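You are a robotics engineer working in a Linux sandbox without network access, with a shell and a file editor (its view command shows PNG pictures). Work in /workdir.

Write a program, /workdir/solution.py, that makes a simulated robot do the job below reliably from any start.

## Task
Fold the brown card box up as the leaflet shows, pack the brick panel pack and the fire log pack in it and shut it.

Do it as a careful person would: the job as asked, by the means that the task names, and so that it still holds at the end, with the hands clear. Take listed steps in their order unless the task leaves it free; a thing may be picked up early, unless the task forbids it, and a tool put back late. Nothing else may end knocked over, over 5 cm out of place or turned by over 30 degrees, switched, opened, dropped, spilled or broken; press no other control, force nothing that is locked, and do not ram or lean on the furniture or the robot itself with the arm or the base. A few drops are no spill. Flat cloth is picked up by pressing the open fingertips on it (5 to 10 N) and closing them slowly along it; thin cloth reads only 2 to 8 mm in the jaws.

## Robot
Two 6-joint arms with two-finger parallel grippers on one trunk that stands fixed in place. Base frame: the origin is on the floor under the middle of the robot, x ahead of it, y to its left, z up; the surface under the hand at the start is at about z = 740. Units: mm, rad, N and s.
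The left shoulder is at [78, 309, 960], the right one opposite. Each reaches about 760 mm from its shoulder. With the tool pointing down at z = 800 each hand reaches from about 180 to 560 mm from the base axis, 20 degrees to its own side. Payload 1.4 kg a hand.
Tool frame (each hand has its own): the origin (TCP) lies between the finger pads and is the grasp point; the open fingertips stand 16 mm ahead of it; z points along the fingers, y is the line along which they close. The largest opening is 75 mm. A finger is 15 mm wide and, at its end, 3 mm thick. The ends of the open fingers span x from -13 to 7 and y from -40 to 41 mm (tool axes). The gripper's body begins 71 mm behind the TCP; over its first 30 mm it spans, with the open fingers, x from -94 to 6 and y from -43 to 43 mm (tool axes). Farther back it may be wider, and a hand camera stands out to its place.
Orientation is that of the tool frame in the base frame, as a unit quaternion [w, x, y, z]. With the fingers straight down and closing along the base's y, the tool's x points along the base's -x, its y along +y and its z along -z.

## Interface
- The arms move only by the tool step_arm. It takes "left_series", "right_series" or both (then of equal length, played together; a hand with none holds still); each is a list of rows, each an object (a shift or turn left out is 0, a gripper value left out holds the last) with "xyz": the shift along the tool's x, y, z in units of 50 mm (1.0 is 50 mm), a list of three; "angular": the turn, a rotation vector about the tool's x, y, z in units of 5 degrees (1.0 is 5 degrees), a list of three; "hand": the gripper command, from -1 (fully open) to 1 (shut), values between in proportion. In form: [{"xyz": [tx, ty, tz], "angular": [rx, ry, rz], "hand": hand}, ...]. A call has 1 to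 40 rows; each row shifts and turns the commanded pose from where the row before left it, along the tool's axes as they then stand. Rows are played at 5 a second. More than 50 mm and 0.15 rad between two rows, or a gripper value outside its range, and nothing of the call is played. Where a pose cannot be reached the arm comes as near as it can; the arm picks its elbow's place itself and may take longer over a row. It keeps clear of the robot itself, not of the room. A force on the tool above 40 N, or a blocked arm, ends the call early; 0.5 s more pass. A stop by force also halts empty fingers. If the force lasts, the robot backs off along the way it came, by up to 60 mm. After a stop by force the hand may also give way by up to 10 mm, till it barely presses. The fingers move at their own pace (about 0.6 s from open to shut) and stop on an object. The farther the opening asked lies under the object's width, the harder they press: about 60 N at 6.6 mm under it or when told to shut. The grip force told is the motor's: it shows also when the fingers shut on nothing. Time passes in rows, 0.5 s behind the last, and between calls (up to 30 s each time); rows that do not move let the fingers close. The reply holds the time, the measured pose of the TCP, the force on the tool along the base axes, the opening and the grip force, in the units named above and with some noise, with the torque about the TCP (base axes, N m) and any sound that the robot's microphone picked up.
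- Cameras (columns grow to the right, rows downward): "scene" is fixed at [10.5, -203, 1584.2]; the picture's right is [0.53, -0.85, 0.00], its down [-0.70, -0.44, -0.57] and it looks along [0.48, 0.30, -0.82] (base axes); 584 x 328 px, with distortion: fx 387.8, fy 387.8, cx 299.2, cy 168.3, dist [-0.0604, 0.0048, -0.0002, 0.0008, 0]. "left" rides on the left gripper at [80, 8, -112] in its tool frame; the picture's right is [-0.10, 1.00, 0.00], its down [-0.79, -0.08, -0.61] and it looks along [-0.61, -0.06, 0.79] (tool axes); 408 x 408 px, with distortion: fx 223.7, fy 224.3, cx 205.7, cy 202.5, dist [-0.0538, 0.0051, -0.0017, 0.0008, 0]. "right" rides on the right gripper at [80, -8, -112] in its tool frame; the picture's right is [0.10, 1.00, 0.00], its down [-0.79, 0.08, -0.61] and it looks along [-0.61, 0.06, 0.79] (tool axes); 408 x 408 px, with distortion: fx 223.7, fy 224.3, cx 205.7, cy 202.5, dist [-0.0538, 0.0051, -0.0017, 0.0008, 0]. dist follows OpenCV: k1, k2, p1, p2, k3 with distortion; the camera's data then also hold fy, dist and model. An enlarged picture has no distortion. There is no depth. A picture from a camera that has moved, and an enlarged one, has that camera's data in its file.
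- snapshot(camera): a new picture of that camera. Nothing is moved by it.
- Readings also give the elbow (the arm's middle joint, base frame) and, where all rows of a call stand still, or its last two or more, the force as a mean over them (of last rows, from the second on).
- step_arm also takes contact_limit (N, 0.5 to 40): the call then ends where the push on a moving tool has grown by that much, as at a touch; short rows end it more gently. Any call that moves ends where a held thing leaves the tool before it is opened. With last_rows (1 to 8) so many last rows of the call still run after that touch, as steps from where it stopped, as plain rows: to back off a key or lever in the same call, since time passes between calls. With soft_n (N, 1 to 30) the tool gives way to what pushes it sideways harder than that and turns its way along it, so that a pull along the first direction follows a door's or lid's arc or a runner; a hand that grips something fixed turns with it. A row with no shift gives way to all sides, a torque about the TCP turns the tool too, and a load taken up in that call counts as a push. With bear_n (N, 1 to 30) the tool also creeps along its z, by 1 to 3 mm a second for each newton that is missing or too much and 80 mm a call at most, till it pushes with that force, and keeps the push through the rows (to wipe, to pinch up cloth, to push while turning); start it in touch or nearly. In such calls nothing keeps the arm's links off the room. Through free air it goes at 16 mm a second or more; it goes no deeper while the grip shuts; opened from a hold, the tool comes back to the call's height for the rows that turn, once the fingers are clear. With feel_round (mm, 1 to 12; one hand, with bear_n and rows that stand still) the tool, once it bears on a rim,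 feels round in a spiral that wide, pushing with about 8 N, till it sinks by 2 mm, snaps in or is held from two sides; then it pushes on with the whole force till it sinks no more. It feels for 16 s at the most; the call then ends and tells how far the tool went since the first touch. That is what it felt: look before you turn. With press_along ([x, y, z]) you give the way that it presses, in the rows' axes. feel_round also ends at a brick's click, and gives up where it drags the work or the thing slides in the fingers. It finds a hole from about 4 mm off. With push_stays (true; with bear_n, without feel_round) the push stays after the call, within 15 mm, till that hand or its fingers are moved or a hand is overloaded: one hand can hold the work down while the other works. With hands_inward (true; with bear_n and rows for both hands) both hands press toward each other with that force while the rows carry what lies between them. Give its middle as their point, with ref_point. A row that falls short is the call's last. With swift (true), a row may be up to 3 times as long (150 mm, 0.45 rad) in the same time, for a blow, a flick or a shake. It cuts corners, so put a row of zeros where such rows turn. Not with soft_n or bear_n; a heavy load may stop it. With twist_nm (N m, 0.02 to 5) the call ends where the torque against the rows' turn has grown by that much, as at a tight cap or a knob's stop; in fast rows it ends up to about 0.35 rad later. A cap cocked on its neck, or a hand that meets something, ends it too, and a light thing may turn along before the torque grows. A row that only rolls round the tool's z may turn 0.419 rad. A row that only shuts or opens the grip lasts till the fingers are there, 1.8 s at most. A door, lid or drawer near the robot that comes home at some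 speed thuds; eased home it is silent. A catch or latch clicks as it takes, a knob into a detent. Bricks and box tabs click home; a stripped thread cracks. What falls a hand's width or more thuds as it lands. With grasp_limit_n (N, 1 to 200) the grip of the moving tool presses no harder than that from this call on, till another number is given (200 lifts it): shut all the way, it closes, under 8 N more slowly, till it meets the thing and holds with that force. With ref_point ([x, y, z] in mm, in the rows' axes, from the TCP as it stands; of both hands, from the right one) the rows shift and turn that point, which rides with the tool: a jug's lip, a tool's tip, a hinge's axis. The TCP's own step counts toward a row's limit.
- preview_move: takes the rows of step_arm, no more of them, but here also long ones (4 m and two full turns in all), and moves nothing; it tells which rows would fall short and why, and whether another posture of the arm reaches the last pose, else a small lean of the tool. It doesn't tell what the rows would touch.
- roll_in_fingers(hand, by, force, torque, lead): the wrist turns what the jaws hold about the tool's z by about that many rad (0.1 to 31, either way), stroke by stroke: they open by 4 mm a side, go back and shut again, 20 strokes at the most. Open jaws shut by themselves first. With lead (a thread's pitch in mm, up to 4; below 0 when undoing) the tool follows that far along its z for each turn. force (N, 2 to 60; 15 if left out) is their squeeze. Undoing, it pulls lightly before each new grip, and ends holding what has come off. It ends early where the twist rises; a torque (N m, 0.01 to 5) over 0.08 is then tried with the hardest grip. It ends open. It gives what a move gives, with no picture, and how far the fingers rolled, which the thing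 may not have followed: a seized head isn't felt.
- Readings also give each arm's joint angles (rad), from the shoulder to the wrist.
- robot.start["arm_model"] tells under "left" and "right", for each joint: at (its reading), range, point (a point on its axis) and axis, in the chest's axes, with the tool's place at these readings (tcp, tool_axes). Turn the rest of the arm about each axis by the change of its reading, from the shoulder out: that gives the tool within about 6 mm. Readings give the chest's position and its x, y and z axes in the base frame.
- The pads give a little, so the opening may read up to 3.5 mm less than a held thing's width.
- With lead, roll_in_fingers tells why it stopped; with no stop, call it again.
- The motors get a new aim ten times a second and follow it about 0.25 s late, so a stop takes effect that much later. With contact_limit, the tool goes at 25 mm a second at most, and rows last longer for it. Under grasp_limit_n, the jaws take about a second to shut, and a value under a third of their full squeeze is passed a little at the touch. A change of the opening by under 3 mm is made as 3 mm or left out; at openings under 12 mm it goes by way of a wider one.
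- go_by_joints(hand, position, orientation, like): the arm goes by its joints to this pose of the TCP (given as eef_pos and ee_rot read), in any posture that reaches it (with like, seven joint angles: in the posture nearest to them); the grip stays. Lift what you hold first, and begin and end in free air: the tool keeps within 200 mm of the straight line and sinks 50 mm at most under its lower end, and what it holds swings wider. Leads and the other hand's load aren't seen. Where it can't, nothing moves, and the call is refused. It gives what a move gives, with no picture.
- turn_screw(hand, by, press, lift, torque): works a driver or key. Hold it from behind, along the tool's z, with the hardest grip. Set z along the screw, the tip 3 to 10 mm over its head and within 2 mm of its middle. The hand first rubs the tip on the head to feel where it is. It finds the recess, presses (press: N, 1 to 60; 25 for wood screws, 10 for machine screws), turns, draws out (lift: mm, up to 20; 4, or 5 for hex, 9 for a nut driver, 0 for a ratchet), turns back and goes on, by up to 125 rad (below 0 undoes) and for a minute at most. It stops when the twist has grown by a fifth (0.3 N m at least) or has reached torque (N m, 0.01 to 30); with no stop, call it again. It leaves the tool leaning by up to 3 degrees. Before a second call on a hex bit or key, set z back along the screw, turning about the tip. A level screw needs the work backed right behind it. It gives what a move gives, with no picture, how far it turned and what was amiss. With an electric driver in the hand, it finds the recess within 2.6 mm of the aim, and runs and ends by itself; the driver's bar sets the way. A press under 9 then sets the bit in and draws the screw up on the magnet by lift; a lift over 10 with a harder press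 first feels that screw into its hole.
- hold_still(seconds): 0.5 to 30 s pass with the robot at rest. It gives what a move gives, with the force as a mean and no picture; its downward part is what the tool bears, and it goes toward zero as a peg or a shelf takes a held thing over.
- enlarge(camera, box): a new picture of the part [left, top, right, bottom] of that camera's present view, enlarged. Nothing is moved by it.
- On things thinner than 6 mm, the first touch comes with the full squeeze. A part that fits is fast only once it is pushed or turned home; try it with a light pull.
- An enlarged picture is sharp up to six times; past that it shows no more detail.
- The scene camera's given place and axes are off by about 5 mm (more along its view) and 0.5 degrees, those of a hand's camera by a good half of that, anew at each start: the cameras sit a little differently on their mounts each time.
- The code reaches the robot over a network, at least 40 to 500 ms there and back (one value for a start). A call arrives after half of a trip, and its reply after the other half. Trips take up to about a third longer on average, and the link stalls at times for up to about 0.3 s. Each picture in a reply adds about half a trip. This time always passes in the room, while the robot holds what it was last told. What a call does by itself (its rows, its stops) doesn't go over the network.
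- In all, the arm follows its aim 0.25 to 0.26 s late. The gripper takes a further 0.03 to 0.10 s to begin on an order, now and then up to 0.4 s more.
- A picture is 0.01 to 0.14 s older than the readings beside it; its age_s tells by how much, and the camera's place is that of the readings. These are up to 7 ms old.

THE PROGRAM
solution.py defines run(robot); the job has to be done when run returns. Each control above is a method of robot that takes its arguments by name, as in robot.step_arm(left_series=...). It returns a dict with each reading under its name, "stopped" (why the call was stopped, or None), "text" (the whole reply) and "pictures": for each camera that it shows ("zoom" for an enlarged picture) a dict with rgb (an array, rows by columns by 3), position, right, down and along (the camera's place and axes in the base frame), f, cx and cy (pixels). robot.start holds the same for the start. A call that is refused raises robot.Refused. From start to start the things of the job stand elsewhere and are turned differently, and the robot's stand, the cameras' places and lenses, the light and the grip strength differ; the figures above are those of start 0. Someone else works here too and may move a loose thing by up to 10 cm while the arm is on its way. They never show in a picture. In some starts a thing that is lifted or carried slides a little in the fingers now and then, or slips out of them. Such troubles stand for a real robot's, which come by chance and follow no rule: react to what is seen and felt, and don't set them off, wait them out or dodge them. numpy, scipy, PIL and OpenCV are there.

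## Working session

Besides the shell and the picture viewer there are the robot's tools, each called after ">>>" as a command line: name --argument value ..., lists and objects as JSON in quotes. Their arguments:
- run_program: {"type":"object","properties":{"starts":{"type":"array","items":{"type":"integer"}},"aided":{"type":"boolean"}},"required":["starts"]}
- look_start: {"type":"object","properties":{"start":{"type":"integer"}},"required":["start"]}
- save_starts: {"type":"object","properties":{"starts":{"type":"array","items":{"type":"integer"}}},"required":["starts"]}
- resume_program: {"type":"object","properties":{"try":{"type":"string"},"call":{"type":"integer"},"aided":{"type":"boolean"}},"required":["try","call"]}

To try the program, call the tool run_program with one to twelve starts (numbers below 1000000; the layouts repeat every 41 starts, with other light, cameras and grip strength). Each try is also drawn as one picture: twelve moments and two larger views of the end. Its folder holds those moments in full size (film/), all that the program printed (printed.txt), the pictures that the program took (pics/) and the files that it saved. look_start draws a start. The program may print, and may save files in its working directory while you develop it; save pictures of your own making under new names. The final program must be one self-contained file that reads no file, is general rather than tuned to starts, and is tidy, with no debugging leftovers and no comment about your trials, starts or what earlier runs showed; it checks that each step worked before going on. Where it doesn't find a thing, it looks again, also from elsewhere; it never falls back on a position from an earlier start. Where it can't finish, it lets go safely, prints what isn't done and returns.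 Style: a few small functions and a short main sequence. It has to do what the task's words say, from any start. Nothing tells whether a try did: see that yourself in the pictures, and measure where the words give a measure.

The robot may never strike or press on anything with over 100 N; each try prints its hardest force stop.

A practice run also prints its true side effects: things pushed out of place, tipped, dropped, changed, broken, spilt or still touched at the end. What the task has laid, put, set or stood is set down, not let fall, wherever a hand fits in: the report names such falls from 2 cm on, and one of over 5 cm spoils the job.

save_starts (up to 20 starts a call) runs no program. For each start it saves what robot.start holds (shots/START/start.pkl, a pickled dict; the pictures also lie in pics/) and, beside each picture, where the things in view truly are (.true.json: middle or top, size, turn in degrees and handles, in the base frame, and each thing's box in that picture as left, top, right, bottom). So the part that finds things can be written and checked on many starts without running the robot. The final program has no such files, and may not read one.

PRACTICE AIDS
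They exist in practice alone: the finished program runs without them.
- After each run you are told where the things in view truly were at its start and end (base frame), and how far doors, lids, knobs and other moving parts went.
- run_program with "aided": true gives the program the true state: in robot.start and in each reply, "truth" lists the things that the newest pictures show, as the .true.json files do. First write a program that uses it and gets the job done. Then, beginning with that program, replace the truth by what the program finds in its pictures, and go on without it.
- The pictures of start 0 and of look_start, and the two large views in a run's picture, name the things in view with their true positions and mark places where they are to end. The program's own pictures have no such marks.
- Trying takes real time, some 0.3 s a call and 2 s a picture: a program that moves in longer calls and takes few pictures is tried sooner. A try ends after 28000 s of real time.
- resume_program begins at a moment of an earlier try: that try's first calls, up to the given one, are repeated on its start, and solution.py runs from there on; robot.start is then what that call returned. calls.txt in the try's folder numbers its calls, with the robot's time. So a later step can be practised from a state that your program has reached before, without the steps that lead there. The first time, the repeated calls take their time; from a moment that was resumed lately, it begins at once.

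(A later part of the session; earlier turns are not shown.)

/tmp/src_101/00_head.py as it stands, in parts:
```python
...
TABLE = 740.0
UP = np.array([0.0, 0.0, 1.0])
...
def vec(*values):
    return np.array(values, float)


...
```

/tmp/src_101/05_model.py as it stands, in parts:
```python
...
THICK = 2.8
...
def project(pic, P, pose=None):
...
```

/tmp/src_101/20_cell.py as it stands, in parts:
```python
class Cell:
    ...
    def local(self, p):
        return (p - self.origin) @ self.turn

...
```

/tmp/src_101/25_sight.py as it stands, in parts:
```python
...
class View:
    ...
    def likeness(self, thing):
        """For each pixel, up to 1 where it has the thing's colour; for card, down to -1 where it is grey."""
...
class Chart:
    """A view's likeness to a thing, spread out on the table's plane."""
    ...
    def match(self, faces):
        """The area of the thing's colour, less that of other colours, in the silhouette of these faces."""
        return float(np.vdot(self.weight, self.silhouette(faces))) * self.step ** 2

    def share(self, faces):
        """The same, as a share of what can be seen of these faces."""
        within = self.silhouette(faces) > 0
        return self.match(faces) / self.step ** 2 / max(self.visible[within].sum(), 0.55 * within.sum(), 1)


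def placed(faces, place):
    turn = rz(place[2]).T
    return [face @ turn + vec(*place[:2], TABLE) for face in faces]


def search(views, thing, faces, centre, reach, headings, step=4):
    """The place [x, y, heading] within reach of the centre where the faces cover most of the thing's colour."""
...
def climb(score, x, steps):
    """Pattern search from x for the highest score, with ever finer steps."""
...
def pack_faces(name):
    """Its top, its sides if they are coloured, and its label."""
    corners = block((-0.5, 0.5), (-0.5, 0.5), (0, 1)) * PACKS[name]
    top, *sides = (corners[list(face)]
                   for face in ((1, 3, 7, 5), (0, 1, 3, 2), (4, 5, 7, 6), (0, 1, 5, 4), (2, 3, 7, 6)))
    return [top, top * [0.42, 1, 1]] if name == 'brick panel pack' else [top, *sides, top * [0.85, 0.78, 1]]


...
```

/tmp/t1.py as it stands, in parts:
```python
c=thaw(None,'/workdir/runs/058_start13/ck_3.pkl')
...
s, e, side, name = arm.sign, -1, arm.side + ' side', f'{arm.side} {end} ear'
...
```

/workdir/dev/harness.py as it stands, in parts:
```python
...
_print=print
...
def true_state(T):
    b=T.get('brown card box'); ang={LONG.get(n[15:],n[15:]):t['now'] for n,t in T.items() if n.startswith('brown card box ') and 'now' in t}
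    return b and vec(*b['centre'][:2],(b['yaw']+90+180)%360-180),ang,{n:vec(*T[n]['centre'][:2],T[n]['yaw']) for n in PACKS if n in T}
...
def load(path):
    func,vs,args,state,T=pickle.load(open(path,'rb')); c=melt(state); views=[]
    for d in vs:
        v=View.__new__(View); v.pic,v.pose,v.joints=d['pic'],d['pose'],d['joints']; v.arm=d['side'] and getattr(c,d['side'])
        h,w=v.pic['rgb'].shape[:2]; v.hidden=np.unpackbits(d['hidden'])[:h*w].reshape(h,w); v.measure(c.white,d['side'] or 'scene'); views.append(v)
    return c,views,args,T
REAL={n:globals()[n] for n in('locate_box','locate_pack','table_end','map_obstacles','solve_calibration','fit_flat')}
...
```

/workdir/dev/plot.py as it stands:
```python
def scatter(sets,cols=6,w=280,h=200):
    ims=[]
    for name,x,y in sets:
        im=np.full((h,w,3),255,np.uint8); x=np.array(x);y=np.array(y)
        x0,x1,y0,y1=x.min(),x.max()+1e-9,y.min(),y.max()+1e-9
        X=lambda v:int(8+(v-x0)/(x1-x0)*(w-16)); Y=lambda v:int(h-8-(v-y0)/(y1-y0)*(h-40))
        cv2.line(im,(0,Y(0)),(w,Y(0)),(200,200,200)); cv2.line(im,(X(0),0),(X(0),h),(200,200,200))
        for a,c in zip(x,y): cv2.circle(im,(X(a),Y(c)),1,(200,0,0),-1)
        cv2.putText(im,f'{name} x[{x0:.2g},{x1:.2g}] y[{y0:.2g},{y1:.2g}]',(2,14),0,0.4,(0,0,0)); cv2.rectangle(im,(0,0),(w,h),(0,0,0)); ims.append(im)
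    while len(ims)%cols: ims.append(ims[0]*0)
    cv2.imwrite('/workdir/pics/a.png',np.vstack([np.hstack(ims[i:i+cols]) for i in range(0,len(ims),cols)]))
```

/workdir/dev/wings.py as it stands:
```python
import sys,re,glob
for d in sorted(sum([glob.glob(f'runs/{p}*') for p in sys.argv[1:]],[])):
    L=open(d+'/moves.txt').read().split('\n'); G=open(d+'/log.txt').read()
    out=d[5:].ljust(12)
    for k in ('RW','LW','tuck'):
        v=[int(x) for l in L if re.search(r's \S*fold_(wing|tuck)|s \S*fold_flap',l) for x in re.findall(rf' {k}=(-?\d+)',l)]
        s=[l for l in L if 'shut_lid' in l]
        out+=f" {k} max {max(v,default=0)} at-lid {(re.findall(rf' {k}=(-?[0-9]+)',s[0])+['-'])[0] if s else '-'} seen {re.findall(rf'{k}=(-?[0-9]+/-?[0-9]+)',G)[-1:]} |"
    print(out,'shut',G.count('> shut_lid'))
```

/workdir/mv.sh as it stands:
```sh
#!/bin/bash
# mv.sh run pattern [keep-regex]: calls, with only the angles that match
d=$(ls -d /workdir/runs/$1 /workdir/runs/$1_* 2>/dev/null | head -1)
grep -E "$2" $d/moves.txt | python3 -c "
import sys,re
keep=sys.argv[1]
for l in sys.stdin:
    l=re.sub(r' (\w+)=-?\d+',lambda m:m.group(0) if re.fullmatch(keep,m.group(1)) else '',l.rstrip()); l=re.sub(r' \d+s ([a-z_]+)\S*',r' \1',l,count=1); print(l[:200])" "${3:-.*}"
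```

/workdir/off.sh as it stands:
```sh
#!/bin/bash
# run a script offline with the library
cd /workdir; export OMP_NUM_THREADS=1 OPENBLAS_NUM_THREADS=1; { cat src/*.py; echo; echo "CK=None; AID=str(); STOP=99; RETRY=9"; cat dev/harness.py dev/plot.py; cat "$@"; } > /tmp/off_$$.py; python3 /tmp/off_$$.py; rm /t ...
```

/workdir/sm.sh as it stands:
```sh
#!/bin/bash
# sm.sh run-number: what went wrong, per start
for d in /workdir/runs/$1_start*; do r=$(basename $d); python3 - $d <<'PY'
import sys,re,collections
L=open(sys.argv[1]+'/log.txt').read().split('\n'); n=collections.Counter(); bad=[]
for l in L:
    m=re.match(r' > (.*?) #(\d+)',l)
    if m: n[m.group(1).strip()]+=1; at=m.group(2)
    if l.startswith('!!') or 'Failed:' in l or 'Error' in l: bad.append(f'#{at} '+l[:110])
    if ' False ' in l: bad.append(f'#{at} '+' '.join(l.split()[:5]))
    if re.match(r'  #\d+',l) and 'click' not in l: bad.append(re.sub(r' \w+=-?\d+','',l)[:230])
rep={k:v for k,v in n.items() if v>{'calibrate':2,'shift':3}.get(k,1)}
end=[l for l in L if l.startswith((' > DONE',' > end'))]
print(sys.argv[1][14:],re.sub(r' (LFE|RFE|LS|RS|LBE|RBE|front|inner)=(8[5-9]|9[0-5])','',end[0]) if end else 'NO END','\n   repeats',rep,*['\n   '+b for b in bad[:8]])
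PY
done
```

>>> run_program --starts '[42,50,41,52,54,58,46,57]' --aided true

```text
start 42: the program ran to its end; ended at 1947 s after 996 calls; force stops 0; side effects: none; picture: runs/101_start42/film.png
truly, at the start (base frame, mm): brown card box middle [319.0, 97.0, 741.0], turned -76.0 degrees; brick panel pack middle [478.0, -90.0, 748.0], turned 90.0 degrees; brown card box inside top [321.0, 98.0, 743.0], turned -76.0 degrees; fire log pack middle [566.0, -95.0, 748.0], turned 38.0 degrees; brown card box left back ear middle [381.0, 218.0, 741.0], turned to 0.0 degrees (shut 90.0, open 0.0); brown card box back wall middle [406.0, 119.0, 741.0], turned to -0.0 degrees (shut 90.0, open 0.0); brown card box left side middle [295.0, 196.0, 741.0], turned to -0.0 degrees (shut 90.0, open 0.0); brown card box left lid wing middle [469.0, 228.0, 741.0], turned to 0.0 degrees (shut 90.0, open 0.0); brown card box lid middle [488.0, 139.0, 741.0], turned to -0.0 degrees (shut 90.0, open 0.0); stair tread middle [433.0, -643.0, 773.0], turned -94.0 degrees; brown card box left front ear middle [207.0, 175.0, 741.0], turned to -0.0 degrees (shut 90.0, open 0.0); brown card box front wall middle [232.0, 76.0, 741.0], turned to -0.0 degrees (shut 90.0, open 0.0); brown card box right back ear middle [430.0, 20.0, 741.0], turned to 0.0 degrees (shut 90.0, open 0.0); brown card box right side middle [344.0, -2.0, 741.0], turned to -0.0 degrees (shut 90.0, open 0.0); stair tread middle [432.0, -320.0, 773.0], turned 96.0 degrees; stair floor board middle [525.0, -480.0, 771.0], turned -90.0 degrees
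truly, at the end (base frame, mm): brass tie rod middle [455.0, -209.0, 836.0], turned 90.0 degrees; brown card box wall top middle [360.0, -32.0, 793.0], turned to 89.3 degrees (shut 90.0, open 0.0); brown card box front wall middle [360.0, -35.0, 767.0], turned to 89.4 degrees (shut 90.0, open 0.0); brown card box inner wall middle [360.0, -28.0, 767.0], turned to 89.9 degrees (shut 90.0, open 0.0); brown card box lid flap middle [360.0, -23.0, 765.0], turned to 84.3 degrees (shut 90.0, open 0.0); brown card box lid middle [359.0, 36.0, 789.0], turned to 95.4 degrees (shut 90.0, open 0.0); brown card box left lid wing middle [289.0, 34.0, 770.0], turned to 94.4 degrees (shut 90.0, open 0.0); brown card box left side middle [283.0, 28.0, 767.0], turned to 89.8 degrees (shut 90.0, open 0.0); brown card box back wall middle [358.0, 94.0, 767.0], turned to 87.8 degrees (shut 90.0, open 0.0); brown card box right side middle [436.0, 30.0, 767.0], turned to 89.8 degrees (shut 90.0, open 0.0); stair tread middle [432.0, -320.0, 773.0], turned 96.0 degrees; stair tread middle [553.0, -207.0, 773.0], turned 84.0 degrees; stair tread middle [496.0, -318.0, 773.0], turned 95.0 degrees; stair tread middle [561.0, -321.0, 773.0], turned 90.0 degrees
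truly, parts that move: brown card box left back ear turns from 90 (shut) to 0 (open) degrees: 0 at the start, -21.6 to 160.5 on the way, 89.7 at the end; brown card box back wall turns from 90 (shut) to 0 (open) degrees: -0 at the start, -1 to 90.7 on the way, 87.8 at the end; brown card box left side turns from 90 (shut) to 0 (open) degrees: -0 at the start, -0 to 144 on the way, 89.8 at the end; brown card box left lid wing turns from 90 (shut) to 0 (open) degrees: 0 at the start, 0 to 159.8 on the way, 94.4 at the end; brown card box lid turns from 90 (shut) to 0 (open) degrees: -0 at the start, -0 to 95.4 on the way, 95.4 at the end; brown card box left front ear turns from 90 (shut) to 0 (open) degrees: -0 at the start, -21.6 to 150.2 on the way, 89.6 at the end; brown card box front wall turns from 90 (shut) to 0 (open) degrees: -0 at the start, -0.1 to 90.7 on the way, 89.4 at the end; brown card box right back ear turns from 90 (shut) to 0 (open) degrees: 0 at the start, -20.8 to 160 on the way, 89.7 at the end

start 50: the program ran to its end; ended at 1992 s after 1039 calls; force stops 0; side effects: none; picture: runs/101_start50/film.png
truly, at the start (base frame, mm): brown card box middle [381.0, 49.0, 741.0], turned -50.0 degrees; brick panel pack middle [590.0, -64.0, 748.0], turned 35.0 degrees; brown card box inside top [383.0, 50.0, 743.0], turned -50.0 degrees; fire log pack middle [463.0, -140.0, 748.0], turned 76.0 degrees; brown card box left side middle [316.0, 128.0, 741.0], turned to -0.0 degrees (shut 90.0, open 0.0); brown card box left front ear middle [247.0, 70.0, 741.0], turned to -0.0 degrees (shut 90.0, open 0.0); brown card box left back ear middle [384.0, 185.0, 741.0], turned to 0.0 degrees (shut 90.0, open 0.0); brown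 card box front wall middle [312.0, -8.0, 741.0], turned to -0.0 degrees (shut 90.0, open 0.0); stair tread middle [433.0, -643.0, 773.0], turned -94.0 degrees; brown card box back wall middle [450.0, 107.0, 741.0], turned to -0.0 degrees (shut 90.0, open 0.0); brown card box wall top middle [290.0, -27.0, 741.0], turned to -0.0 degrees (shut 90.0, open 0.0); brown card box inner wall middle [268.0, -45.0, 741.0], turned to -0.0 degrees (shut 90.0, open 0.0); brown card box left lid wing middle [459.0, 233.0, 741.0], turned to 0.0 degrees (shut 90.0, open 0.0); stair tread middle [500.0, -638.0, 773.0], turned -86.0 degrees; brown card box right side middle [447.0, -29.0, 741.0], turned to -0.0 degrees (shut 90.0, open 0.0); brown card box lid middle [515.0, 161.0, 741.0], turned to -0.0 degrees (shut 90.0, open 0.0)
truly, at the end (base frame, mm): brown card box middle [343.0, 34.0, 741.0], turned 0.0 degrees; brass tie rod middle [455.0, -209.0, 836.0], turned 90.0 degrees; brown card box wall top middle [343.0, -27.0, 792.0], turned to 93.7 degrees (shut 90.0, open 0.0); brown card box front wall middle [343.0, -31.0, 767.0], turned to 89.5 degrees (shut 90.0, open 0.0); brown card box inner wall middle [343.0, -23.0, 767.0], turned to 85.5 degrees (shut 90.0, open 0.0); brown card box lid flap middle [343.0, -19.0, 766.0], turned to 84.7 degrees (shut 90.0, open 0.0); brown card box lid middle [343.0, 41.0, 790.0], turned to 95.0 degrees (shut 90.0, open 0.0); brown card box back wall middle [344.0, 99.0, 767.0], turned to 87.7 degrees (shut 90.0, open 0.0); brown card box left lid wing middle [273.0, 39.0, 771.0], turned to 97.3 degrees (shut 90.0, open 0.0); brown card box left side middle [266.0, 34.0, 767.0], turned to 89.7 degrees (shut 90.0, open 0.0); brown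 card box right side middle [420.0, 33.0, 767.0], turned to 89.7 degrees (shut 90.0, open 0.0); stair tread middle [432.0, -320.0, 773.0], turned 96.0 degrees; stair tread middle [553.0, -207.0, 773.0], turned 84.0 degrees; stair tread middle [496.0, -318.0, 773.0], turned 95.0 degrees
truly, parts that move: brown card box left side turns from 90 (shut) to 0 (open) degrees: -0 at the start, -0 to 146.9 on the way, 89.7 at the end; brown card box left front ear turns from 90 (shut) to 0 (open) degrees: -0 at the start, -28.2 to 150.1 on the way, 89.6 at the end; brown card box left back ear turns from 90 (shut) to 0 (open) degrees: 0 at the start, -28.2 to 157 on the way, 89.5 at the end; brown card box front wall turns from 90 (shut) to 0 (open) degrees: -0 at the start, -0 to 90.6 on the way, 89.5 at the end; brown card box back wall turns from 90 (shut) to 0 (open) degrees: -0 at the start, -1.5 to 90.7 on the way, 87.7 at the end; brown card box wall top turns from 90 (shut) to 0 (open) degrees: -0 at the start, -0 to 98.5 on the way, 93.7 at the end; brown card box inner wall turns from 90 (shut) to 0 (open) degrees: -0 at the start, -0 to 105.8 on the way, 85.5 at the end; brown card box left lid wing turns from 90 (shut) to 0 (open) degrees: 0 at the start, 0 to 164.5 on the way, 97.3 at the end
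the finger slipped off the right wing

start 41: the program ran to its end; ended at 1747 s after 996 calls; force stops 0; side effects: none; picture: runs/101_start41/film.png
truly, at the start (base frame, mm): brown card box middle [400.0, 26.0, 741.0], turned -66.0 degrees; brick panel pack middle [437.0, -188.0, 748.0], turned -82.0 degrees; brown card box inside top [402.0, 27.0, 743.0], turned -66.0 degrees; fire log pack middle [567.0, -209.0, 748.0], turned -74.0 degrees; brown card box left side middle [359.0, 120.0, 741.0], turned to -0.0 degrees (shut 90.0, open 0.0); brown card box left front ear middle [277.0, 84.0, 741.0], turned to -0.0 degrees (shut 90.0, open 0.0); brown card box front wall middle [318.0, -10.0, 741.0], turned to -0.0 degrees (shut 90.0, open 0.0); brown card box wall top middle [292.0, -21.0, 741.0], turned to -0.0 degrees (shut 90.0, open 0.0); brown card box left back ear middle [441.0, 156.0, 741.0], turned to 0.0 degrees (shut 90.0, open 0.0); brown card box inner wall middle [265.0, -32.0, 741.0], turned to -0.0 degrees (shut 90.0, open 0.0); brown card box back wall middle [483.0, 62.0, 741.0], turned to -0.0 degrees (shut 90.0, open 0.0); brown card box right side middle [441.0, -67.0, 741.0], turned to -0.0 degrees (shut 90.0, open 0.0); brown card box right front ear middle [359.0, -103.0, 741.0], turned to -0.0 degrees (shut 90.0, open 0.0); brown card box left lid wing middle [526.0, 181.0, 741.0], turned to 0.0 degrees (shut 90.0, open 0.0); brown card box lid middle [560.0, 96.0, 741.0], turned to -0.0 degrees (shut 90.0, open 0.0); brown card box right back ear middle [523.0, -31.0, 741.0], turned to 0.0 degrees (shut 90.0, open 0.0)
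truly, at the end (base frame, mm): brown card box inside top [378.0, -67.0, 743.0], turned 0.0 degrees; brown card box wall top middle [378.0, -130.0, 793.0], turned to 90.1 degrees (shut 90.0, open 0.0); brown card box front wall middle [378.0, -133.0, 767.0], turned to 89.4 degrees (shut 90.0, open 0.0); brown card box lid middle [378.0, -62.0, 789.0], turned to 95.4 degrees (shut 90.0, open 0.0); brown card box inner wall middle [378.0, -126.0, 767.0], turned to 89.1 degrees (shut 90.0, open 0.0); brown card box lid flap middle [378.0, -122.0, 765.0], turned to 84.3 degrees (shut 90.0, open 0.0); brown card box left lid wing middle [308.0, -64.0, 770.0], turned to 97.4 degrees (shut 90.0, open 0.0); brown card box left side middle [301.0, -69.0, 767.0], turned to 89.8 degrees (shut 90.0, open 0.0); brass tie rod middle [555.0, -309.0, 836.0], turned 90.0 degrees; brown card box right side middle [454.0, -69.0, 767.0], turned to 89.9 degrees (shut 90.0, open 0.0); brown card box back wall middle [378.0, -4.0, 767.0], turned to 87.7 degrees (shut 90.0, open 0.0); stair tread middle [532.0, -420.0, 773.0], turned 96.0 degrees
truly, parts that move: brown card box left side turns from 90 (shut) to 0 (open) degrees: -0 at the start, -0 to 144.7 on the way, 89.8 at the end; brown card box left front ear turns from 90 (shut) to 0 (open) degrees: -0 at the start, -23.7 to 150 on the way, 89.6 at the end; brown card box front wall turns from 90 (shut) to 0 (open) degrees: -0 at the start, -0 to 90.6 on the way, 89.4 at the end; brown card box wall top turns from 90 (shut) to 0 (open) degrees: -0 at the start, -0 to 98.5 on the way, 90.1 at the end; brown card box left back ear turns from 90 (shut) to 0 (open) degrees: 0 at the start, -23.6 to 155.8 on the way, 89.5 at the end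; brown card box inner wall turns from 90 (shut) to 0 (open) degrees: -0 at the start, -0.1 to 110 on the way, 89.1 at the end; brown card box back wall turns from 90 (shut) to 0 (open) degrees: -0 at the start, -1.8 to 90.7 on the way, 87.7 at the end; brown card box right side turns from 90 (shut) to 0 (open) degrees: -0 at the start, -0 to 144.8 on the way, 89.9 at the end

start 52: the program ran to its end; ended at 1829 s after 1008 calls; force stops 0; side effects: none; picture: runs/101_start52/film.png
truly, at the start (base frame, mm): brown card box middle [421.0, 23.0, 741.0], turned -110.0 degrees; brick panel pack middle [457.0, -202.0, 748.0], turned 163.0 degrees; brown card box inside top [422.0, 23.0, 743.0], turned -110.0 degrees; fire log pack middle [694.0, -187.0, 748.0], turned 62.0 degrees; brass tie rod middle [555.0, -359.0, 836.0], turned 90.0 degrees; brown card box left front ear middle [371.0, 150.0, 741.0], turned to -0.0 degrees (shut 90.0, open 0.0); stair tread middle [532.0, -470.0, 773.0], turned 96.0 degrees; brown card box left side middle [456.0, 119.0, 741.0], turned to -0.0 degrees (shut 90.0, open 0.0); brown card box inner wall middle [283.0, 74.0, 741.0], turned to -0.0 degrees (shut 90.0, open 0.0); stair tread middle [596.0, -468.0, 773.0], turned 95.0 degrees; brown card box wall top middle [309.0, 64.0, 741.0], turned to -0.0 degrees (shut 90.0, open 0.0); brown card box front wall middle [336.0, 54.0, 741.0], turned to -0.0 degrees (shut 90.0, open 0.0)
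truly, at the end (base frame, mm): brown card box wall top middle [366.0, -128.0, 793.0], turned to 90.3 degrees (shut 90.0, open 0.0); brown card box lid middle [365.0, -60.0, 790.0], turned to 95.0 degrees (shut 90.0, open 0.0); brown card box front wall middle [366.0, -131.0, 767.0], turned to 89.4 degrees (shut 90.0, open 0.0); brown card box inner wall middle [366.0, -124.0, 767.0], turned to 88.9 degrees (shut 90.0, open 0.0); brown card box lid flap middle [366.0, -119.0, 766.0], turned to 84.7 degrees (shut 90.0, open 0.0); brown card box left lid wing middle [295.0, -62.0, 771.0], turned to 95.3 degrees (shut 90.0, open 0.0); brown card box left side middle [289.0, -67.0, 767.0], turned to 89.7 degrees (shut 90.0, open 0.0); brown card box right side middle [442.0, -66.0, 767.0], turned to 89.8 degrees (shut 90.0, open 0.0); brown card box back wall middle [365.0, -2.0, 767.0], turned to 87.7 degrees (shut 90.0, open 0.0); brass tie rod middle [555.0, -359.0, 836.0], turned 90.0 degrees
truly, parts that move: brown card box left front ear turns from 90 (shut) to 0 (open) degrees: -0 at the start, -22 to 150.3 on the way, 89.6 at the end; brown card box left side turns from 90 (shut) to 0 (open) degrees: -0 at the start, -0 to 144.1 on the way, 89.7 at the end; brown card box inner wall turns from 90 (shut) to 0 (open) degrees: -0 at the start, -0.1 to 109.7 on the way, 88.9 at the end; brown card box wall top turns from 90 (shut) to 0 (open) degrees: -0 at the start, -0 to 98.3 on the way, 90.3 at the end; brown card box front wall turns from 90 (shut) to 0 (open) degrees: -0 at the start, -0.1 to 90.5 on the way, 89.4 at the end; brown card box right side turns from 90 (shut) to 0 (open) degrees: -0 at the start, -0 to 146.1 on the way, 89.8 at the end; brown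 card box right front ear turns from 90 (shut) to 0 (open) degrees: -0 at the start, -27.3 to 149.4 on the way, 89.6 at the end; brown card box right back ear turns from 90 (shut) to 0 (open) degrees: 0 at the start, -27.3 to 157.3 on the way, 89.5 at the end
the finger slipped off the right wing

start 54: the program ran to its end; ended at 1738 s after 957 calls; force stops 0; side effects: none; picture: runs/101_start54/film.png
truly, at the start (base frame, mm): brown card box middle [416.0, 214.0, 741.0], turned -112.0 degrees; brick panel pack middle [484.0, -58.0, 748.0], turned 139.0 degrees; brown card box inside top [417.0, 213.0, 743.0], turned -112.0 degrees; fire log pack middle [728.0, 72.0, 748.0], turned 9.0 degrees; brown card box wall top middle [305.0, 258.0, 741.0], turned to -0.0 degrees (shut 90.0, open 0.0); brown card box inner wall middle [279.0, 269.0, 741.0], turned to -0.0 degrees (shut 90.0, open 0.0); brown card box front wall middle [332.0, 247.0, 741.0], turned to -0.0 degrees (shut 90.0, open 0.0); brown card box left front ear middle [370.0, 342.0, 741.0], turned to -0.0 degrees (shut 90.0, open 0.0); brown card box left side middle [453.0, 309.0, 741.0], turned to -0.0 degrees (shut 90.0, open 0.0); brown card box right front ear middle [294.0, 153.0, 741.0], turned to -0.0 degrees (shut 90.0, open 0.0); brown card box right side middle [378.0, 119.0, 741.0], turned to -0.0 degrees (shut 90.0, open 0.0); stair tread middle [533.0, -592.0, 773.0], turned -94.0 degrees; stair tread middle [533.0, -270.0, 773.0], turned 96.0 degrees; brown card box back wall middle [499.0, 181.0, 741.0], turned to -0.0 degrees (shut 90.0, open 0.0); brown card box left back ear middle [536.0, 276.0, 741.0], turned to 0.0 degrees (shut 90.0, open 0.0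); stair floor board middle [625.0, -430.0, 771.0], turned -90.0 degrees
truly, at the end (base frame, mm): brown card box wall top middle [378.0, -27.0, 793.0], turned to 89.7 degrees (shut 90.0, open 0.0); brown card box front wall middle [378.0, -30.0, 767.0], turned to 89.4 degrees (shut 90.0, open 0.0); brown card box inner wall middle [378.0, -23.0, 767.0], turned to 89.5 degrees (shut 90.0, open 0.0); brown card box lid flap middle [378.0, -19.0, 766.0], turned to 84.6 degrees (shut 90.0, open 0.0); brown card box lid middle [377.0, 41.0, 790.0], turned to 95.1 degrees (shut 90.0, open 0.0); brass tie rod middle [555.0, -158.0, 836.0], turned 90.0 degrees; brown card box left lid wing middle [306.0, 38.0, 771.0], turned to 91.0 degrees (shut 90.0, open 0.0); brown card box left side middle [301.0, 33.0, 767.0], turned to 89.7 degrees (shut 90.0, open 0.0); brown card box back wall middle [377.0, 99.0, 767.0], turned to 87.7 degrees (shut 90.0, open 0.0); brown card box right side middle [454.0, 35.0, 767.0], turned to 89.7 degrees (shut 90.0, open 0.0); stair tread middle [533.0, -270.0, 773.0], turned 96.0 degrees; stair tread middle [596.0, -268.0, 773.0], turned 95.0 degrees; stair tread middle [653.0, -157.0, 773.0], turned 84.0 degrees
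truly, parts that move: brown card box wall top turns from 90 (shut) to 0 (open) degrees: -0 at the start, -0 to 98.5 on the way, 89.7 at the end; brown card box inner wall turns from 90 (shut) to 0 (open) degrees: -0 at the start, -0.2 to 110 on the way, 89.5 at the end; brown card box front wall turns from 90 (shut) to 0 (open) degrees: -0 at the start, -0.1 to 90.8 on the way, 89.4 at the end; brown card box left front ear turns from 90 (shut) to 0 (open) degrees: -0 at the start, -27.9 to 149.9 on the way, 89.6 at the end; brown card box left side turns from 90 (shut) to 0 (open) degrees: -0 at the start, -0 to 146.4 on the way, 89.7 at the end; brown card box right front ear turns from 90 (shut) to 0 (open) degrees: -0 at the start, -13.7 to 150.7 on the way, 89.6 at the end; brown card box right side turns from 90 (shut) to 0 (open) degrees: -0 at the start, -0 to 141.2 on the way, 89.7 at the end; brown card box back wall turns from 90 (shut) to 0 (open) degrees: -0 at the start, -2.7 to 90.7 on the way, 87.7 at the end

start 58: the program ran to its end; ended at 1761 s after 1007 calls; force stops 0; side effects: none; picture: runs/101_start58/film.png
truly, at the start (base frame, mm): brown card box middle [424.0, -33.0, 741.0], turned -100.0 degrees; brick panel pack middle [516.0, -281.0, 748.0], turned -49.0 degrees; brown card box inside top [425.0, -33.0, 743.0], turned -100.0 degrees; fire log pack middle [617.0, -241.0, 748.0], turned 31.0 degrees; brown card box right front ear middle [317.0, -118.0, 741.0], turned to -0.0 degrees (shut 90.0, open 0.0); brown card box right side middle [406.0, -134.0, 741.0], turned to -0.0 degrees (shut 90.0, open 0.0); brown card box right back ear middle [494.0, -149.0, 741.0], turned to 0.0 degrees (shut 90.0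, open 0.0); brass tie rod middle [605.0, -359.0, 836.0], turned 90.0 degrees; brown card box front wall middle [335.0, -17.0, 741.0], turned to -0.0 degrees (shut 90.0, open 0.0); brown card box wall top middle [307.0, -12.0, 741.0], turned to -0.0 degrees (shut 90.0, open 0.0); brown card box inner wall middle [279.0, -7.0, 741.0], turned to -0.0 degrees (shut 90.0, open 0.0); brown card box back wall middle [512.0, -49.0, 741.0], turned to -0.0 degrees (shut 90.0, open 0.0); brown card box left front ear middle [353.0, 83.0, 741.0], turned to -0.0 degrees (shut 90.0, open 0.0); brown card box right lid wing middle [582.0, -154.0, 741.0], turned to 0.0 degrees (shut 90.0, open 0.0); brown card box left side middle [441.0, 67.0, 741.0], turned to -0.0 degrees (shut 90.0, open 0.0); brown card box lid middle [595.0, -64.0, 741.0], turned to -0.0 degrees (shut 90.0, open 0.0)
truly, at the end (base frame, mm): brown card box wall top middle [370.0, -130.0, 792.0], turned to 91.0 degrees (shut 90.0, open 0.0); brown card box lid middle [370.0, -62.0, 790.0], turned to 94.5 degrees (shut 90.0, open 0.0); brown card box front wall middle [370.0, -134.0, 767.0], turned to 89.4 degrees (shut 90.0, open 0.0); brown card box inner wall middle [370.0, -127.0, 767.0], turned to 88.2 degrees (shut 90.0, open 0.0); brown card box lid flap middle [370.0, -122.0, 767.0], turned to 85.2 degrees (shut 90.0, open 0.0); brown card box left lid wing middle [299.0, -65.0, 771.0], turned to 94.7 degrees (shut 90.0, open 0.0); brown card box left side middle [293.0, -70.0, 767.0], turned to 89.7 degrees (shut 90.0, open 0.0); brown card box right side middle [446.0, -69.0, 767.0], turned to 90.2 degrees (shut 90.0, open 0.0); brown card box back wall middle [369.0, -4.0, 767.0], turned to 87.7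 degrees (shut 90.0, open 0.0); brass tie rod middle [605.0, -359.0, 836.0], turned 90.0 degrees
truly, parts that move: brown card box right front ear turns from 90 (shut) to 0 (open) degrees: -0 at the start, -24.6 to 149.9 on the way, 89.6 at the end; brown card box right side turns from 90 (shut) to 0 (open) degrees: -0 at the start, -0 to 145.1 on the way, 90.2 at the end; brown card box right back ear turns from 90 (shut) to 0 (open) degrees: 0 at the start, -24.6 to 160.1 on the way, 90.1 at the end; brown card box front wall turns from 90 (shut) to 0 (open) degrees: -0 at the start, -0.1 to 90.6 on the way, 89.4 at the end; brown card box wall top turns from 90 (shut) to 0 (open) degrees: -0 at the start, -0.7 to 98.6 on the way, 91 at the end; brown card box inner wall turns from 90 (shut) to 0 (open) degrees: -0 at the start, -0.5 to 107.4 on the way, 88.2 at the end; brown card box back wall turns from 90 (shut) to 0 (open) degrees: -0 at the start, -1.9 to 90.7 on the way, 87.7 at the end; brown card box left front ear turns from 90 (shut) to 0 (open) degrees: -0 at the start, -17.8 to 150.6 on the way, 89.6 at the end
a move was stopped: out of reach

start 46: the program ran to its end; ended at 1760 s after 970 calls; force stops 0; side effects: none; picture: runs/101_start46/film.png
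truly, at the start (base frame, mm): brown card box middle [456.0, 98.0, 741.0], turned -100.0 degrees; brick panel pack middle [545.0, -227.0, 748.0], turned -37.0 degrees; brown card box inside top [458.0, 98.0, 743.0], turned -100.0 degrees; fire log pack middle [644.0, -159.0, 748.0], turned 82.0 degrees; brown card box inner wall middle [311.0, 123.0, 741.0], turned to -0.0 degrees (shut 90.0, open 0.0); brown card box wall top middle [339.0, 118.0, 741.0], turned to -0.0 degrees (shut 90.0, open 0.0); brown card box front wall middle [367.0, 113.0, 741.0], turned to -0.0 degrees (shut 90.0, open 0.0); brown card box right front ear middle [350.0, 13.0, 741.0], turned to -0.0 degrees (shut 90.0, open 0.0); brown card box left front ear middle [385.0, 214.0, 741.0], turned to -0.0 degrees (shut 90.0, open 0.0); brown card box right side middle [438.0, -3.0, 741.0], turned to -0.0 degrees (shut 90.0, open 0.0); brown card box left side middle [473.0, 199.0, 741.0], turned to -0.0 degrees (shut 90.0, open 0.0); brown card box back wall middle [544.0, 83.0, 741.0], turned to -0.0 degrees (shut 90.0, open 0.0); brown card box right back ear middle [526.0, -18.0, 741.0], turned to 0.0 degrees (shut 90.0, open 0.0); brown card box left back ear middle [561.0, 183.0, 741.0], turned to 0.0 degrees (shut 90.0, open 0.0); brass tie rod middle [555.0, -309.0, 836.0], turned 90.0 degrees; stair tread middle [532.0, -420.0, 773.0], turned 96.0 degrees
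truly, at the end (base frame, mm): brown card box inside top [376.0, -67.0, 743.0], turned 0.0 degrees; brown card box wall top middle [375.0, -130.0, 792.0], turned to 90.8 degrees (shut 90.0, open 0.0); brown card box lid middle [376.0, -62.0, 789.0], turned to 95.4 degrees (shut 90.0, open 0.0); brown card box front wall middle [375.0, -133.0, 767.0], turned to 89.4 degrees (shut 90.0, open 0.0); brown card box inner wall middle [375.0, -126.0, 767.0], turned to 88.4 degrees (shut 90.0, open 0.0); brown card box lid flap middle [375.0, -121.0, 765.0], turned to 84.3 degrees (shut 90.0, open 0.0); brown card box left lid wing middle [305.0, -63.0, 770.0], turned to 94.9 degrees (shut 90.0, open 0.0); brown card box left side middle [299.0, -68.0, 767.0], turned to 89.8 degrees (shut 90.0, open 0.0); brown card box right side middle [452.0, -69.0, 767.0], turned to 89.8 degrees (shut 90.0, open 0.0); brass tie rod middle [555.0, -309.0, 836.0], turned 90.0 degrees; brown card box back wall middle [376.0, -4.0, 767.0], turned to 87.7 degrees (shut 90.0, open 0.0)
truly, parts that move: brown card box inner wall turns from 90 (shut) to 0 (open) degrees: -0 at the start, -0 to 103.5 on the way, 88.4 at the end; brown card box wall top turns from 90 (shut) to 0 (open) degrees: -0 at the start, -0 to 98.5 on the way, 90.8 at the end; brown card box front wall turns from 90 (shut) to 0 (open) degrees: -0 at the start, -0.1 to 90.7 on the way, 89.4 at the end; brown card box right front ear turns from 90 (shut) to 0 (open) degrees: -0 at the start, -21.4 to 150.2 on the way, 89.6 at the end; brown card box left front ear turns from 90 (shut) to 0 (open) degrees: -0 at the start, -25.2 to 149.2 on the way, 89.6 at the end; brown card box right side turns from 90 (shut) to 0 (open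) degrees: -0 at the start, -0.1 to 143.9 on the way, 89.8 at the end; brown card box left side turns from 90 (shut) to 0 (open) degrees: -0 at the start, -0 to 145.3 on the way, 89.8 at the end; brown card box back wall turns from 90 (shut) to 0 (open) degrees: -0 at the start, -1.1 to 90.7 on the way, 87.7 at the end

start 57: the program ran to its end; ended at 1894 s after 993 calls; force stops 0; side effects: none; picture: runs/101_start57/film.png
truly, at the start (base frame, mm): brown card box middle [451.0, 217.0, 741.0], turned -86.0 degrees; brick panel pack middle [535.0, -29.0, 748.0], turned 166.0 degrees; brown card box inside top [453.0, 217.0, 743.0], turned -86.0 degrees; fire log pack middle [683.0, 38.0, 748.0], turned 38.0 degrees; brown card box left front ear middle [355.0, 313.0, 741.0], turned to -0.0 degrees (shut 90.0, open 0.0); brown card box left side middle [445.0, 319.0, 741.0], turned to -0.0 degrees (shut 90.0, open 0.0); brown card box front wall middle [361.0, 211.0, 741.0], turned to -0.0 degrees (shut 90.0, open 0.0); brown card box wall top middle [333.0, 209.0, 741.0], turned to -0.0 degrees (shut 90.0, open 0.0); brown card box inner wall middle [304.0, 207.0, 741.0], turned to -0.0 degrees (shut 90.0, open 0.0); brown card box left back ear middle [534.0, 324.0, 741.0], turned to 0.0 degrees (shut 90.0, open 0.0); brown card box right front ear middle [368.0, 109.0, 741.0], turned to -0.0 degrees (shut 90.0, open 0.0); brown card box back wall middle [541.0, 222.0, 741.0], turned to -0.0 degrees (shut 90.0, open 0.0); brown card box right side middle [458.0, 115.0, 741.0], turned to -0.0 degrees (shut 90.0, open 0.0); stair tread middle [482.0, -270.0, 773.0], turned 96.0 degrees; stair tread middle [483.0, -593.0, 773.0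], turned -94.0 degrees; brown card box right back ear middle [547.0, 121.0, 741.0], turned to 0.0 degrees (shut 90.0, open 0.0)
truly, at the end (base frame, mm): brass tie rod middle [505.0, -159.0, 836.0], turned 90.0 degrees; brown card box wall top middle [376.0, -29.0, 792.0], turned to 92.4 degrees (shut 90.0, open 0.0); brown card box front wall middle [376.0, -32.0, 767.0], turned to 89.5 degrees (shut 90.0, open 0.0); brown card box inner wall middle [376.0, -25.0, 767.0], turned to 86.8 degrees (shut 90.0, open 0.0); brown card box lid flap middle [376.0, -20.0, 765.0], turned to 84.3 degrees (shut 90.0, open 0.0); brown card box lid middle [377.0, 40.0, 789.0], turned to 95.4 degrees (shut 90.0, open 0.0); brown card box left lid wing middle [306.0, 38.0, 770.0], turned to 95.1 degrees (shut 90.0, open 0.0); brown card box left side middle [300.0, 33.0, 767.0], turned to 89.8 degrees (shut 90.0, open 0.0); brown card box back wall middle [377.0, 98.0, 767.0], turned to 87.8 degrees (shut 90.0, open 0.0); brown card box right side middle [453.0, 32.0, 767.0], turned to 89.8 degrees (shut 90.0, open 0.0); stair tread middle [482.0, -270.0, 773.0], turned 96.0 degrees; stair tread middle [603.0, -157.0, 773.0], turned 84.0 degrees; stair tread middle [546.0, -268.0, 773.0], turned 95.0 degrees
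truly, parts that move: brown card box left front ear turns from 90 (shut) to 0 (open) degrees: -0 at the start, -24.8 to 150.4 on the way, 89.6 at the end; brown card box left side turns from 90 (shut) to 0 (open) degrees: -0 at the start, -0 to 145.1 on the way, 89.8 at the end; brown card box front wall turns from 90 (shut) to 0 (open) degrees: -0 at the start, -0.1 to 90.7 on the way, 89.5 at the end; brown card box wall top turns from 90 (shut) to 0 (open) degrees: -0 at the start, -0 to 98.5 on the way, 92.4 at the end; brown card box inner wall turns from 90 (shut) to 0 (open) degrees: -0 at the start, -0.1 to 102.6 on the way, 86.8 at the end; brown card box left back ear turns from 90 (shut) to 0 (open) degrees: 0 at the start, -24.8 to 161 on the way, 89.5 at the end; brown card box right front ear turns from 90 (shut) to 0 (open) degrees: -0 at the start, -17.7 to 151.1 on the way, 89.6 at the end; brown card box back wall turns from 90 (shut) to 0 (open) degrees: -0 at the start, -2.4 to 90.7 on the way, 87.8 at the end
```

```bash
cd /workdir; ./sm.sh 101 | sed -E "s/'lift [a-z ]+': 2,? ?//g" | cut -c1-330; python3 dev/wings.py 101 | cut -c1-150; for d in runs/101_*; do grep -h 'pack v' $d/log.txt | tail -4 | grep -v False | awk 'NR%2==0' | cut -c9-80 | tr '\n' '|'; echo; done
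```

```text
101_start41  > DONE #996 box(378,-69;90) back=88 LW=97 lid=95 RW=90 top=90 tuck=84 
   repeats {}
101_start42  > DONE #996 box(359,29;91) back=88 LW=94 lid=95 RW=95 top=89 tuck=84 
   repeats {'slide_pack brick panel pack': 2, 'slide_pack fire log pack': 2, }
101_start46  > DONE #970 box(376,-69;90) back=88 LW=95 lid=95 RW=97 top=91 tuck=84 
   repeats {}
101_start50  > DONE #1039 box(343,34;90) back=88 LW=97 lid=95 RW=91 top=94 tuck=85 
   repeats {'drag': 2, 'fold_wing right': 2, } 
   #715 !! the finger slipped off the right wing
101_start52  > DONE #1008 box(365,-67;90) back=88 LW=95 lid=95 RW=92 top=90 tuck=85 
   repeats {'shift': 4, 'fold_wing right': 2, } 
   #680 !! the finger slipped off the right wing
101_start54  > DONE #957 box(377,34;91) back=88 LW=91 lid=95 RW=93 top=90 tuck=85 
   repeats {'slide_pack fire log pack': 2, 'shift': 4, }
101_start57  > DONE #993 box(377,32;90) back=88 LW=95 lid=95 RW=98 top=92 tuck=84 
   repeats {'shift': 4, }
101_start58  > DONE #1007 box(370,-69;90) back=88 LW=95 lid=94 RW=92 top=91 tuck=85 
   repeats {'shift': 4, 'lift_front': 2, 'fold_wing left': 2, } 
     #611 1043s shift<attempt<bring R[2.9 -76.6 33.9] e[2.9 -0.1 3.9] w36.5 right hand out of reach, approached as far as the arm can: row 1 (row 1: the arm can't take that pose from this posture; short by 0.0 mm and 0.052 rad) 
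   #611 !! a move was stopped: out of reach
101_start41  RW max 153 at-lid 90 seen ['85/90'] | LW max 165 at-lid 98 seen ['93/98'] | tuck max 106 at-lid 59 seen ['57/59'] | shut 1
101_start42  RW max 162 at-lid 96 seen ['98/96'] | LW max 160 at-lid 95 seen ['93/95'] | tuck max 98 at-lid 55 seen ['56/55'] | shut 1
101_start46  RW max 172 at-lid 97 seen ['103/102'] | LW max 161 at-lid 95 seen ['93/95'] | tuck max 104 at-lid 58 seen ['59/58'] | shut 1
101_start50  RW max 155 at-lid 92 seen ['92/92'] | LW max 164 at-lid 98 seen ['98/98'] | tuck max 100 at-lid 56 seen ['57/56'] | shut 1
101_start52  RW max 156 at-lid 92 seen ['92/92'] | LW max 162 at-lid 96 seen ['95/96'] | tuck max 103 at-lid 57 seen ['55/58'] | shut 1
101_start54  RW max 157 at-lid 93 seen ['89/94'] | LW max 154 at-lid 91 seen ['86/91'] | tuck max 98 at-lid 54 seen ['56/54'] | shut 1
101_start57  RW max 166 at-lid 99 seen ['95/99'] | LW max 161 at-lid 96 seen ['91/96'] | tuck max 100 at-lid 56 seen ['57/56'] | shut 1
101_start58  RW max 156 at-lid 92 seen ['93/93'] | LW max 160 at-lid 95 seen ['96/95'] | tuck max 96 at-lid 50 seen ['49/48'] | shut 1
v35 fire True 0.46 [410. -72. -93.] d[-3.2  4.   3. ]|v38 bric True 0.85 [350. -65. -91.] d[-4.  3.  2.]|
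v39 fire True 0.71 [387.  33.  90.] d[-4.5  3.5 -0.5]|v42 bric True 0.86 [331.  25.  90.] d[-5.8  5.   2. ]|
v35 fire True 0.64 [402. -73.  88.] d[-0.5  2.8  0. ]|v38 bric True 0.85 [346. -72.  89.] d[-1.   1.  -2.5]|
v37 bric True 0.83 [316.  31.  89.] d[9.2 5.  0.1]|v40 fire True 0.26 [371.  28.  90.] d[-30.    5.5   1. ]|
v37 fire True 0.67 [391. -67.  90.] d[ 8.5 -1.5  1.2]|v40 bric True 0.84 [333. -69. -89.] d[10.   0.5 -2. ]|
v38 fire True 0.28 [409.  32.  90.] d[-45.5  -1.5  -0.2]|v41 bric True 0.84 [351.  29. -90.] d[-6.8  0.   0.2]|
v36 fire True 0.62 [406.  31.  89.] d[-6.   3.8  0.5]|v39 bric True 0.88 [350.  28. -91.] d[-3.   4.5  0.5]|
v38 fire True 0.73 [400. -67.  91.] d[ 4.   0.8 -1. ]|v41 bric True 0.86 [343. -68.  90.] d[ 3.5 -0.5 -2. ]|
```

```bash
cd /workdir; for d in runs/101_* runs/100_*; do echo -n "$(basename $d):$(grep -c click $d/moves.txt) "; done; echo; cat > dev/p1.py <<'E'
ims=[]
for f in ('runs/101_start50/v040_pack.pkl','runs/101_start54/v038_pack.pkl','runs/101_start41/v035_pack.pkl'):
    c,views,(name,centre,reach),T=load(f); v=views[0]
    REAL['locate_pack'](c,views,name,centre,reach)
    im=v.pic['rgb'].copy(); lk=(v.likeness(name)*255).astype(np.uint8); lk=np.dstack([lk]*3)
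    for at,col in ((c.packs[name],(255,0,0)),(true_state(T)[2][name],(0,255,0))):
        cv2.polylines(lk,[project(v.pic,placed(pack_faces(name),at)[0]+THICK*UP,v.pose).astype(np.int32)],True,col)
    ims.append(np.vstack([im[60:330,60:350],lk[60:330,60:350]]))
cv2.imwrite('pics/p1.png',cv2.resize(np.hstack(ims)[...,::-1],None,fx=1.4,fy=1.4))
E
./off.sh dev/p1.py
```

```text
101_start41:1 101_start42:1 101_start46:1 101_start50:1 101_start52:1 101_start54:1 101_start57:1 101_start58:1 100_start1:1 100_start14:1 100_start19:1 100_start4:1 100_start6:1 100_start9:1 
```

View /workdir/pics/p1.png

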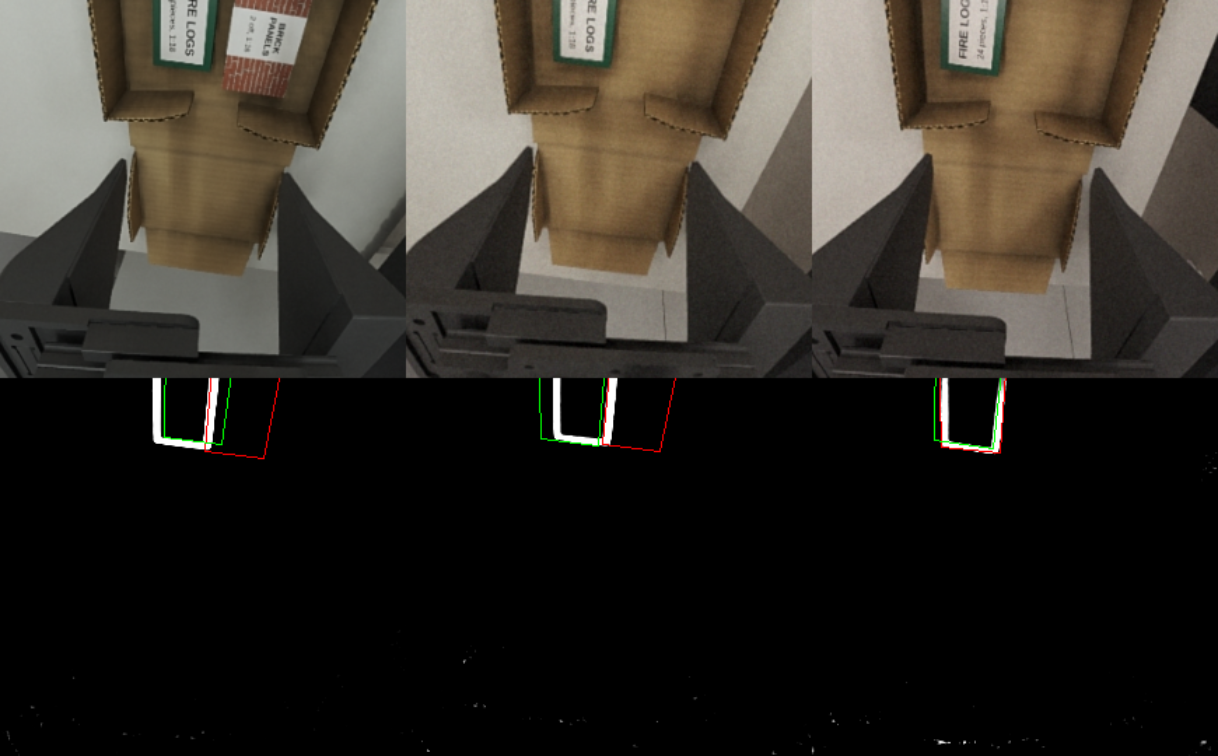

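```bash
cd /workdir; cat > dev/p2.py <<'E'
import glob
def variant(cell, views, name, centre, reach, k):
    faces = pack_faces(name)
    place = search(views, name, faces[:-1] + [faces[-1] * [k, k, 1]], centre, reach, range(0, 180, 10), step=3)
    if np.abs(cell.local(vec(*place[:2], TABLE))[:2]).max() < 64:
        faces = [face + THICK * UP for face in faces]
    place = search(views, name, faces, place, 24, range(0, 180, 4), step=1.5)
    charts = [Chart(view, name, place, 100, 0.8) for view in views]
    place, _ = climb(lambda x: sum(chart.match(placed(faces, x)) for chart in charts), place, [2, 2, 3])
    return place,max(chart.share(placed(faces, place)) for chart in charts)
part=int(os.environ['P']); fs=sorted(sum([glob.glob(f'runs/{p}_start*/v*_pack.pkl') for p in ('083','090','099','100','101')],[]))[part::2]
n=0; low=[]
for f in fs:
    c,views,(name,centre,reach),T=load(f); t=true_state(T)[2].get(name)
    if t is None: continue
    r=[variant(c,views,name,centre,reach,k) for k in (1,0.7)]; e=[np.linalg.norm(p[:2]-t[:2]) for p,_ in r]; n+=1
    th=0.42 if name[0]=='b' else 0.2
    if abs(e[0]-e[1])>4 and max(r[0][1],r[1][1])>th or (r[1][1]>th and e[1]>16): _print(f[5:-9],name[0],reach,*[f'{x:.0f}/{s:.2f}' for x,(_,s) in zip(e,r)])
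    elif name[0]=='f' and e[1]<16: low.append(r[1][1])
_print(n,'lowest true fire shares',np.round(np.sort(low)[:8]*100))
E
(P=0 ./off.sh dev/p2.py & P=1 ./off.sh dev/p2.py; wait) 2>&1 | tail -30
```

```text
083_start11/v006 f 330 17/0.66 17/0.66
083_start15/v006 f 330 17/0.69 16/0.68
083_start16/v037 f 55 45/0.29 8/0.70
083_start4/v009 b 50 64/0.44 64/0.44
090_start3/v036 f 55 46/0.28 9/0.60
174 lowest true fire shares [16. 38. 44. 54. 56. 56. 57. 58.]
083_start14/v010 f 24 47/0.20 45/0.24
083_start15/v010 f 24 44/0.26 40/0.27
083_start4/v008 b 24 67/0.33 64/0.42
099_start1/v043 f 55 44/0.28 7/0.70
100_start19/v040 f 55 35/0.29 3/0.67
100_start6/v009 f 50 33/0.29 7/0.49
100_start6/v041 f 55 35/0.28 5/0.60
101_start50/v040 f 55 30/0.26 10/0.69
101_start52/v006 f 330 17/0.62 17/0.62
101_start54/v038 f 55 46/0.28 8/0.57
175 lowest true fire shares [46. 52. 52. 53. 53. 54. 54. 55.]
```

```bash
cd /workdir; grep -E '^ >|^!!|box v' runs/101_start58/log.txt | sed -E 's/ (LFE|RFE|LS|RS|LBE|RBE)=[0-9]+//g' | awk '/shift|front|wing|!!/{print;getline;print}' | cut -c1-120 | sed -n '7,40p'; ./mv.sh 101_start58 '^#(60[5-9]|61[01]) ' 'RS' | cut -c1-120
```

```text
 > lift front #496 box(368,-119;91) front=1 top=-1
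 > lift_front  #497 box(368,-119;91) front=1 top=-1
   box v23 0.88 d[ 2. -5. -1.] front=0/1
 > lift front #526 box(368,-118;91) front=22
 > lift_front  #527 box(368,-118;91) front=22
   box v24 0.88 d[ 1. -4. -1.] front=23/22
 > roll_front  #558 box(368,-118;91) front=88 inner=44 top=96
 > lock_front  #573 box(365,-118;91) front=90 inner=99 top=80
   box v25 0.87 d[ 2.  -2.5 -1.2] front=89/90 top=90/80 inner=90/99
 > level_front  #591 box(365,-118;91) front=89 inner=88 top=91
   box v26 0.87 d[ 1.  -2.5 -1.2] front=89/89
 > shift  #611 box(307,-1;0) front=89 inner=88 top=91
!! a move was stopped: out of reach
   box v27 0.89 d[6.5 2.5 0. ]/82
 > press_ear right #636 box(307,-1;0) front=89 inner=88 top=91
   box v28 0.89 d[ 6.   3.5 -1. ]/96
 > press_ear left #655 box(307,-1;1) front=89 inner=88 top=91
   box v29 0.89 d[6.5 3.  0. ]/96
 > lift right wing #686 box(307,-1;1) front=89 inner=88 RW=42 top=91
 > fold_wing right #696 box(307,-1;1) front=89 inner=88 RW=93 top=91
 > lift left wing #725 box(307,-1;0) front=89 inner=88 LW=11 RW=92 top=91
 > lift left wing #744 box(307,-1;0) front=89 inner=88 LW=15 RW=92 top=91
 > fold_wing left #756 box(307,-1;0) front=89 inner=88 LW=15 RW=92 top=91
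   box v31 0.89 d[6.5 2.5 0. ] LW=14/15
 > fold_wing left #776 box(307,-1;0) front=89 inner=88 LW=95 RW=92 top=91
   box v32 0.89 d[5.5 2.  0. ] LW=96/95
 > shift  #795 box(369,-118;91) front=89 inner=88 LW=95 RW=92 top=91
   box v33 0.89 d[ 1. -4. -1.] tuck=1/0
 > lift tuck #825 box(369,-118;91) front=89 inner=88 LW=95 RW=92 top=91 tuck=7
 > lift tuck #841 box(369,-118;91) front=89 inner=88 LW=95 RW=92 top=91 tuck=18
 > fold_tuck  #852 box(369,-118;91) front=89 inner=88 LW=95 RW=92 top=91 tuck=48
   box v34 0.89 d[ 2. -4. -1.] tuck=49/48
 > shift  #873 box(369,-71;91) front=89 inner=88 LW=95 RW=92 top=91 tuck=48
   box v35 0.89 d[ 1. -5. -1.] 
#605 clasp R[1.4 -79.9 34.5] e[1.4 -3.4 4.5] w2.4 box(367,-117;90) RS=90
#606 shift R[41.1 54.1 35.1] e[0.8 -3.6 5.1] w2.4 box(306,-1;1) RS=90
#607 settle R[41. 54.7 34.1] e[0.8 -2.9 4.1] w2.4 box(307,-1;1) RS=90
#608 settle R[40.9 55.2 33.4] e[0.6 -2.5 3.4] w2.4 box(307,-1;1) RS=90
#609 settle R[40.8 55.4 33.2] e[0.6 -2.3 3.2] w2.4 box(307,-1;1) RS=90
#610 settle R[41.9 55.7 33.2] e[1.6 -2. 3.2] w2.4 box(307,-1;1) RS=90
#611 shift R[2.9 -76.6 33.9] e[2.9 -0.1 3.9] w36.5 box(307,-1;0) RS=90 right hand out of reach, approached as far as the
```

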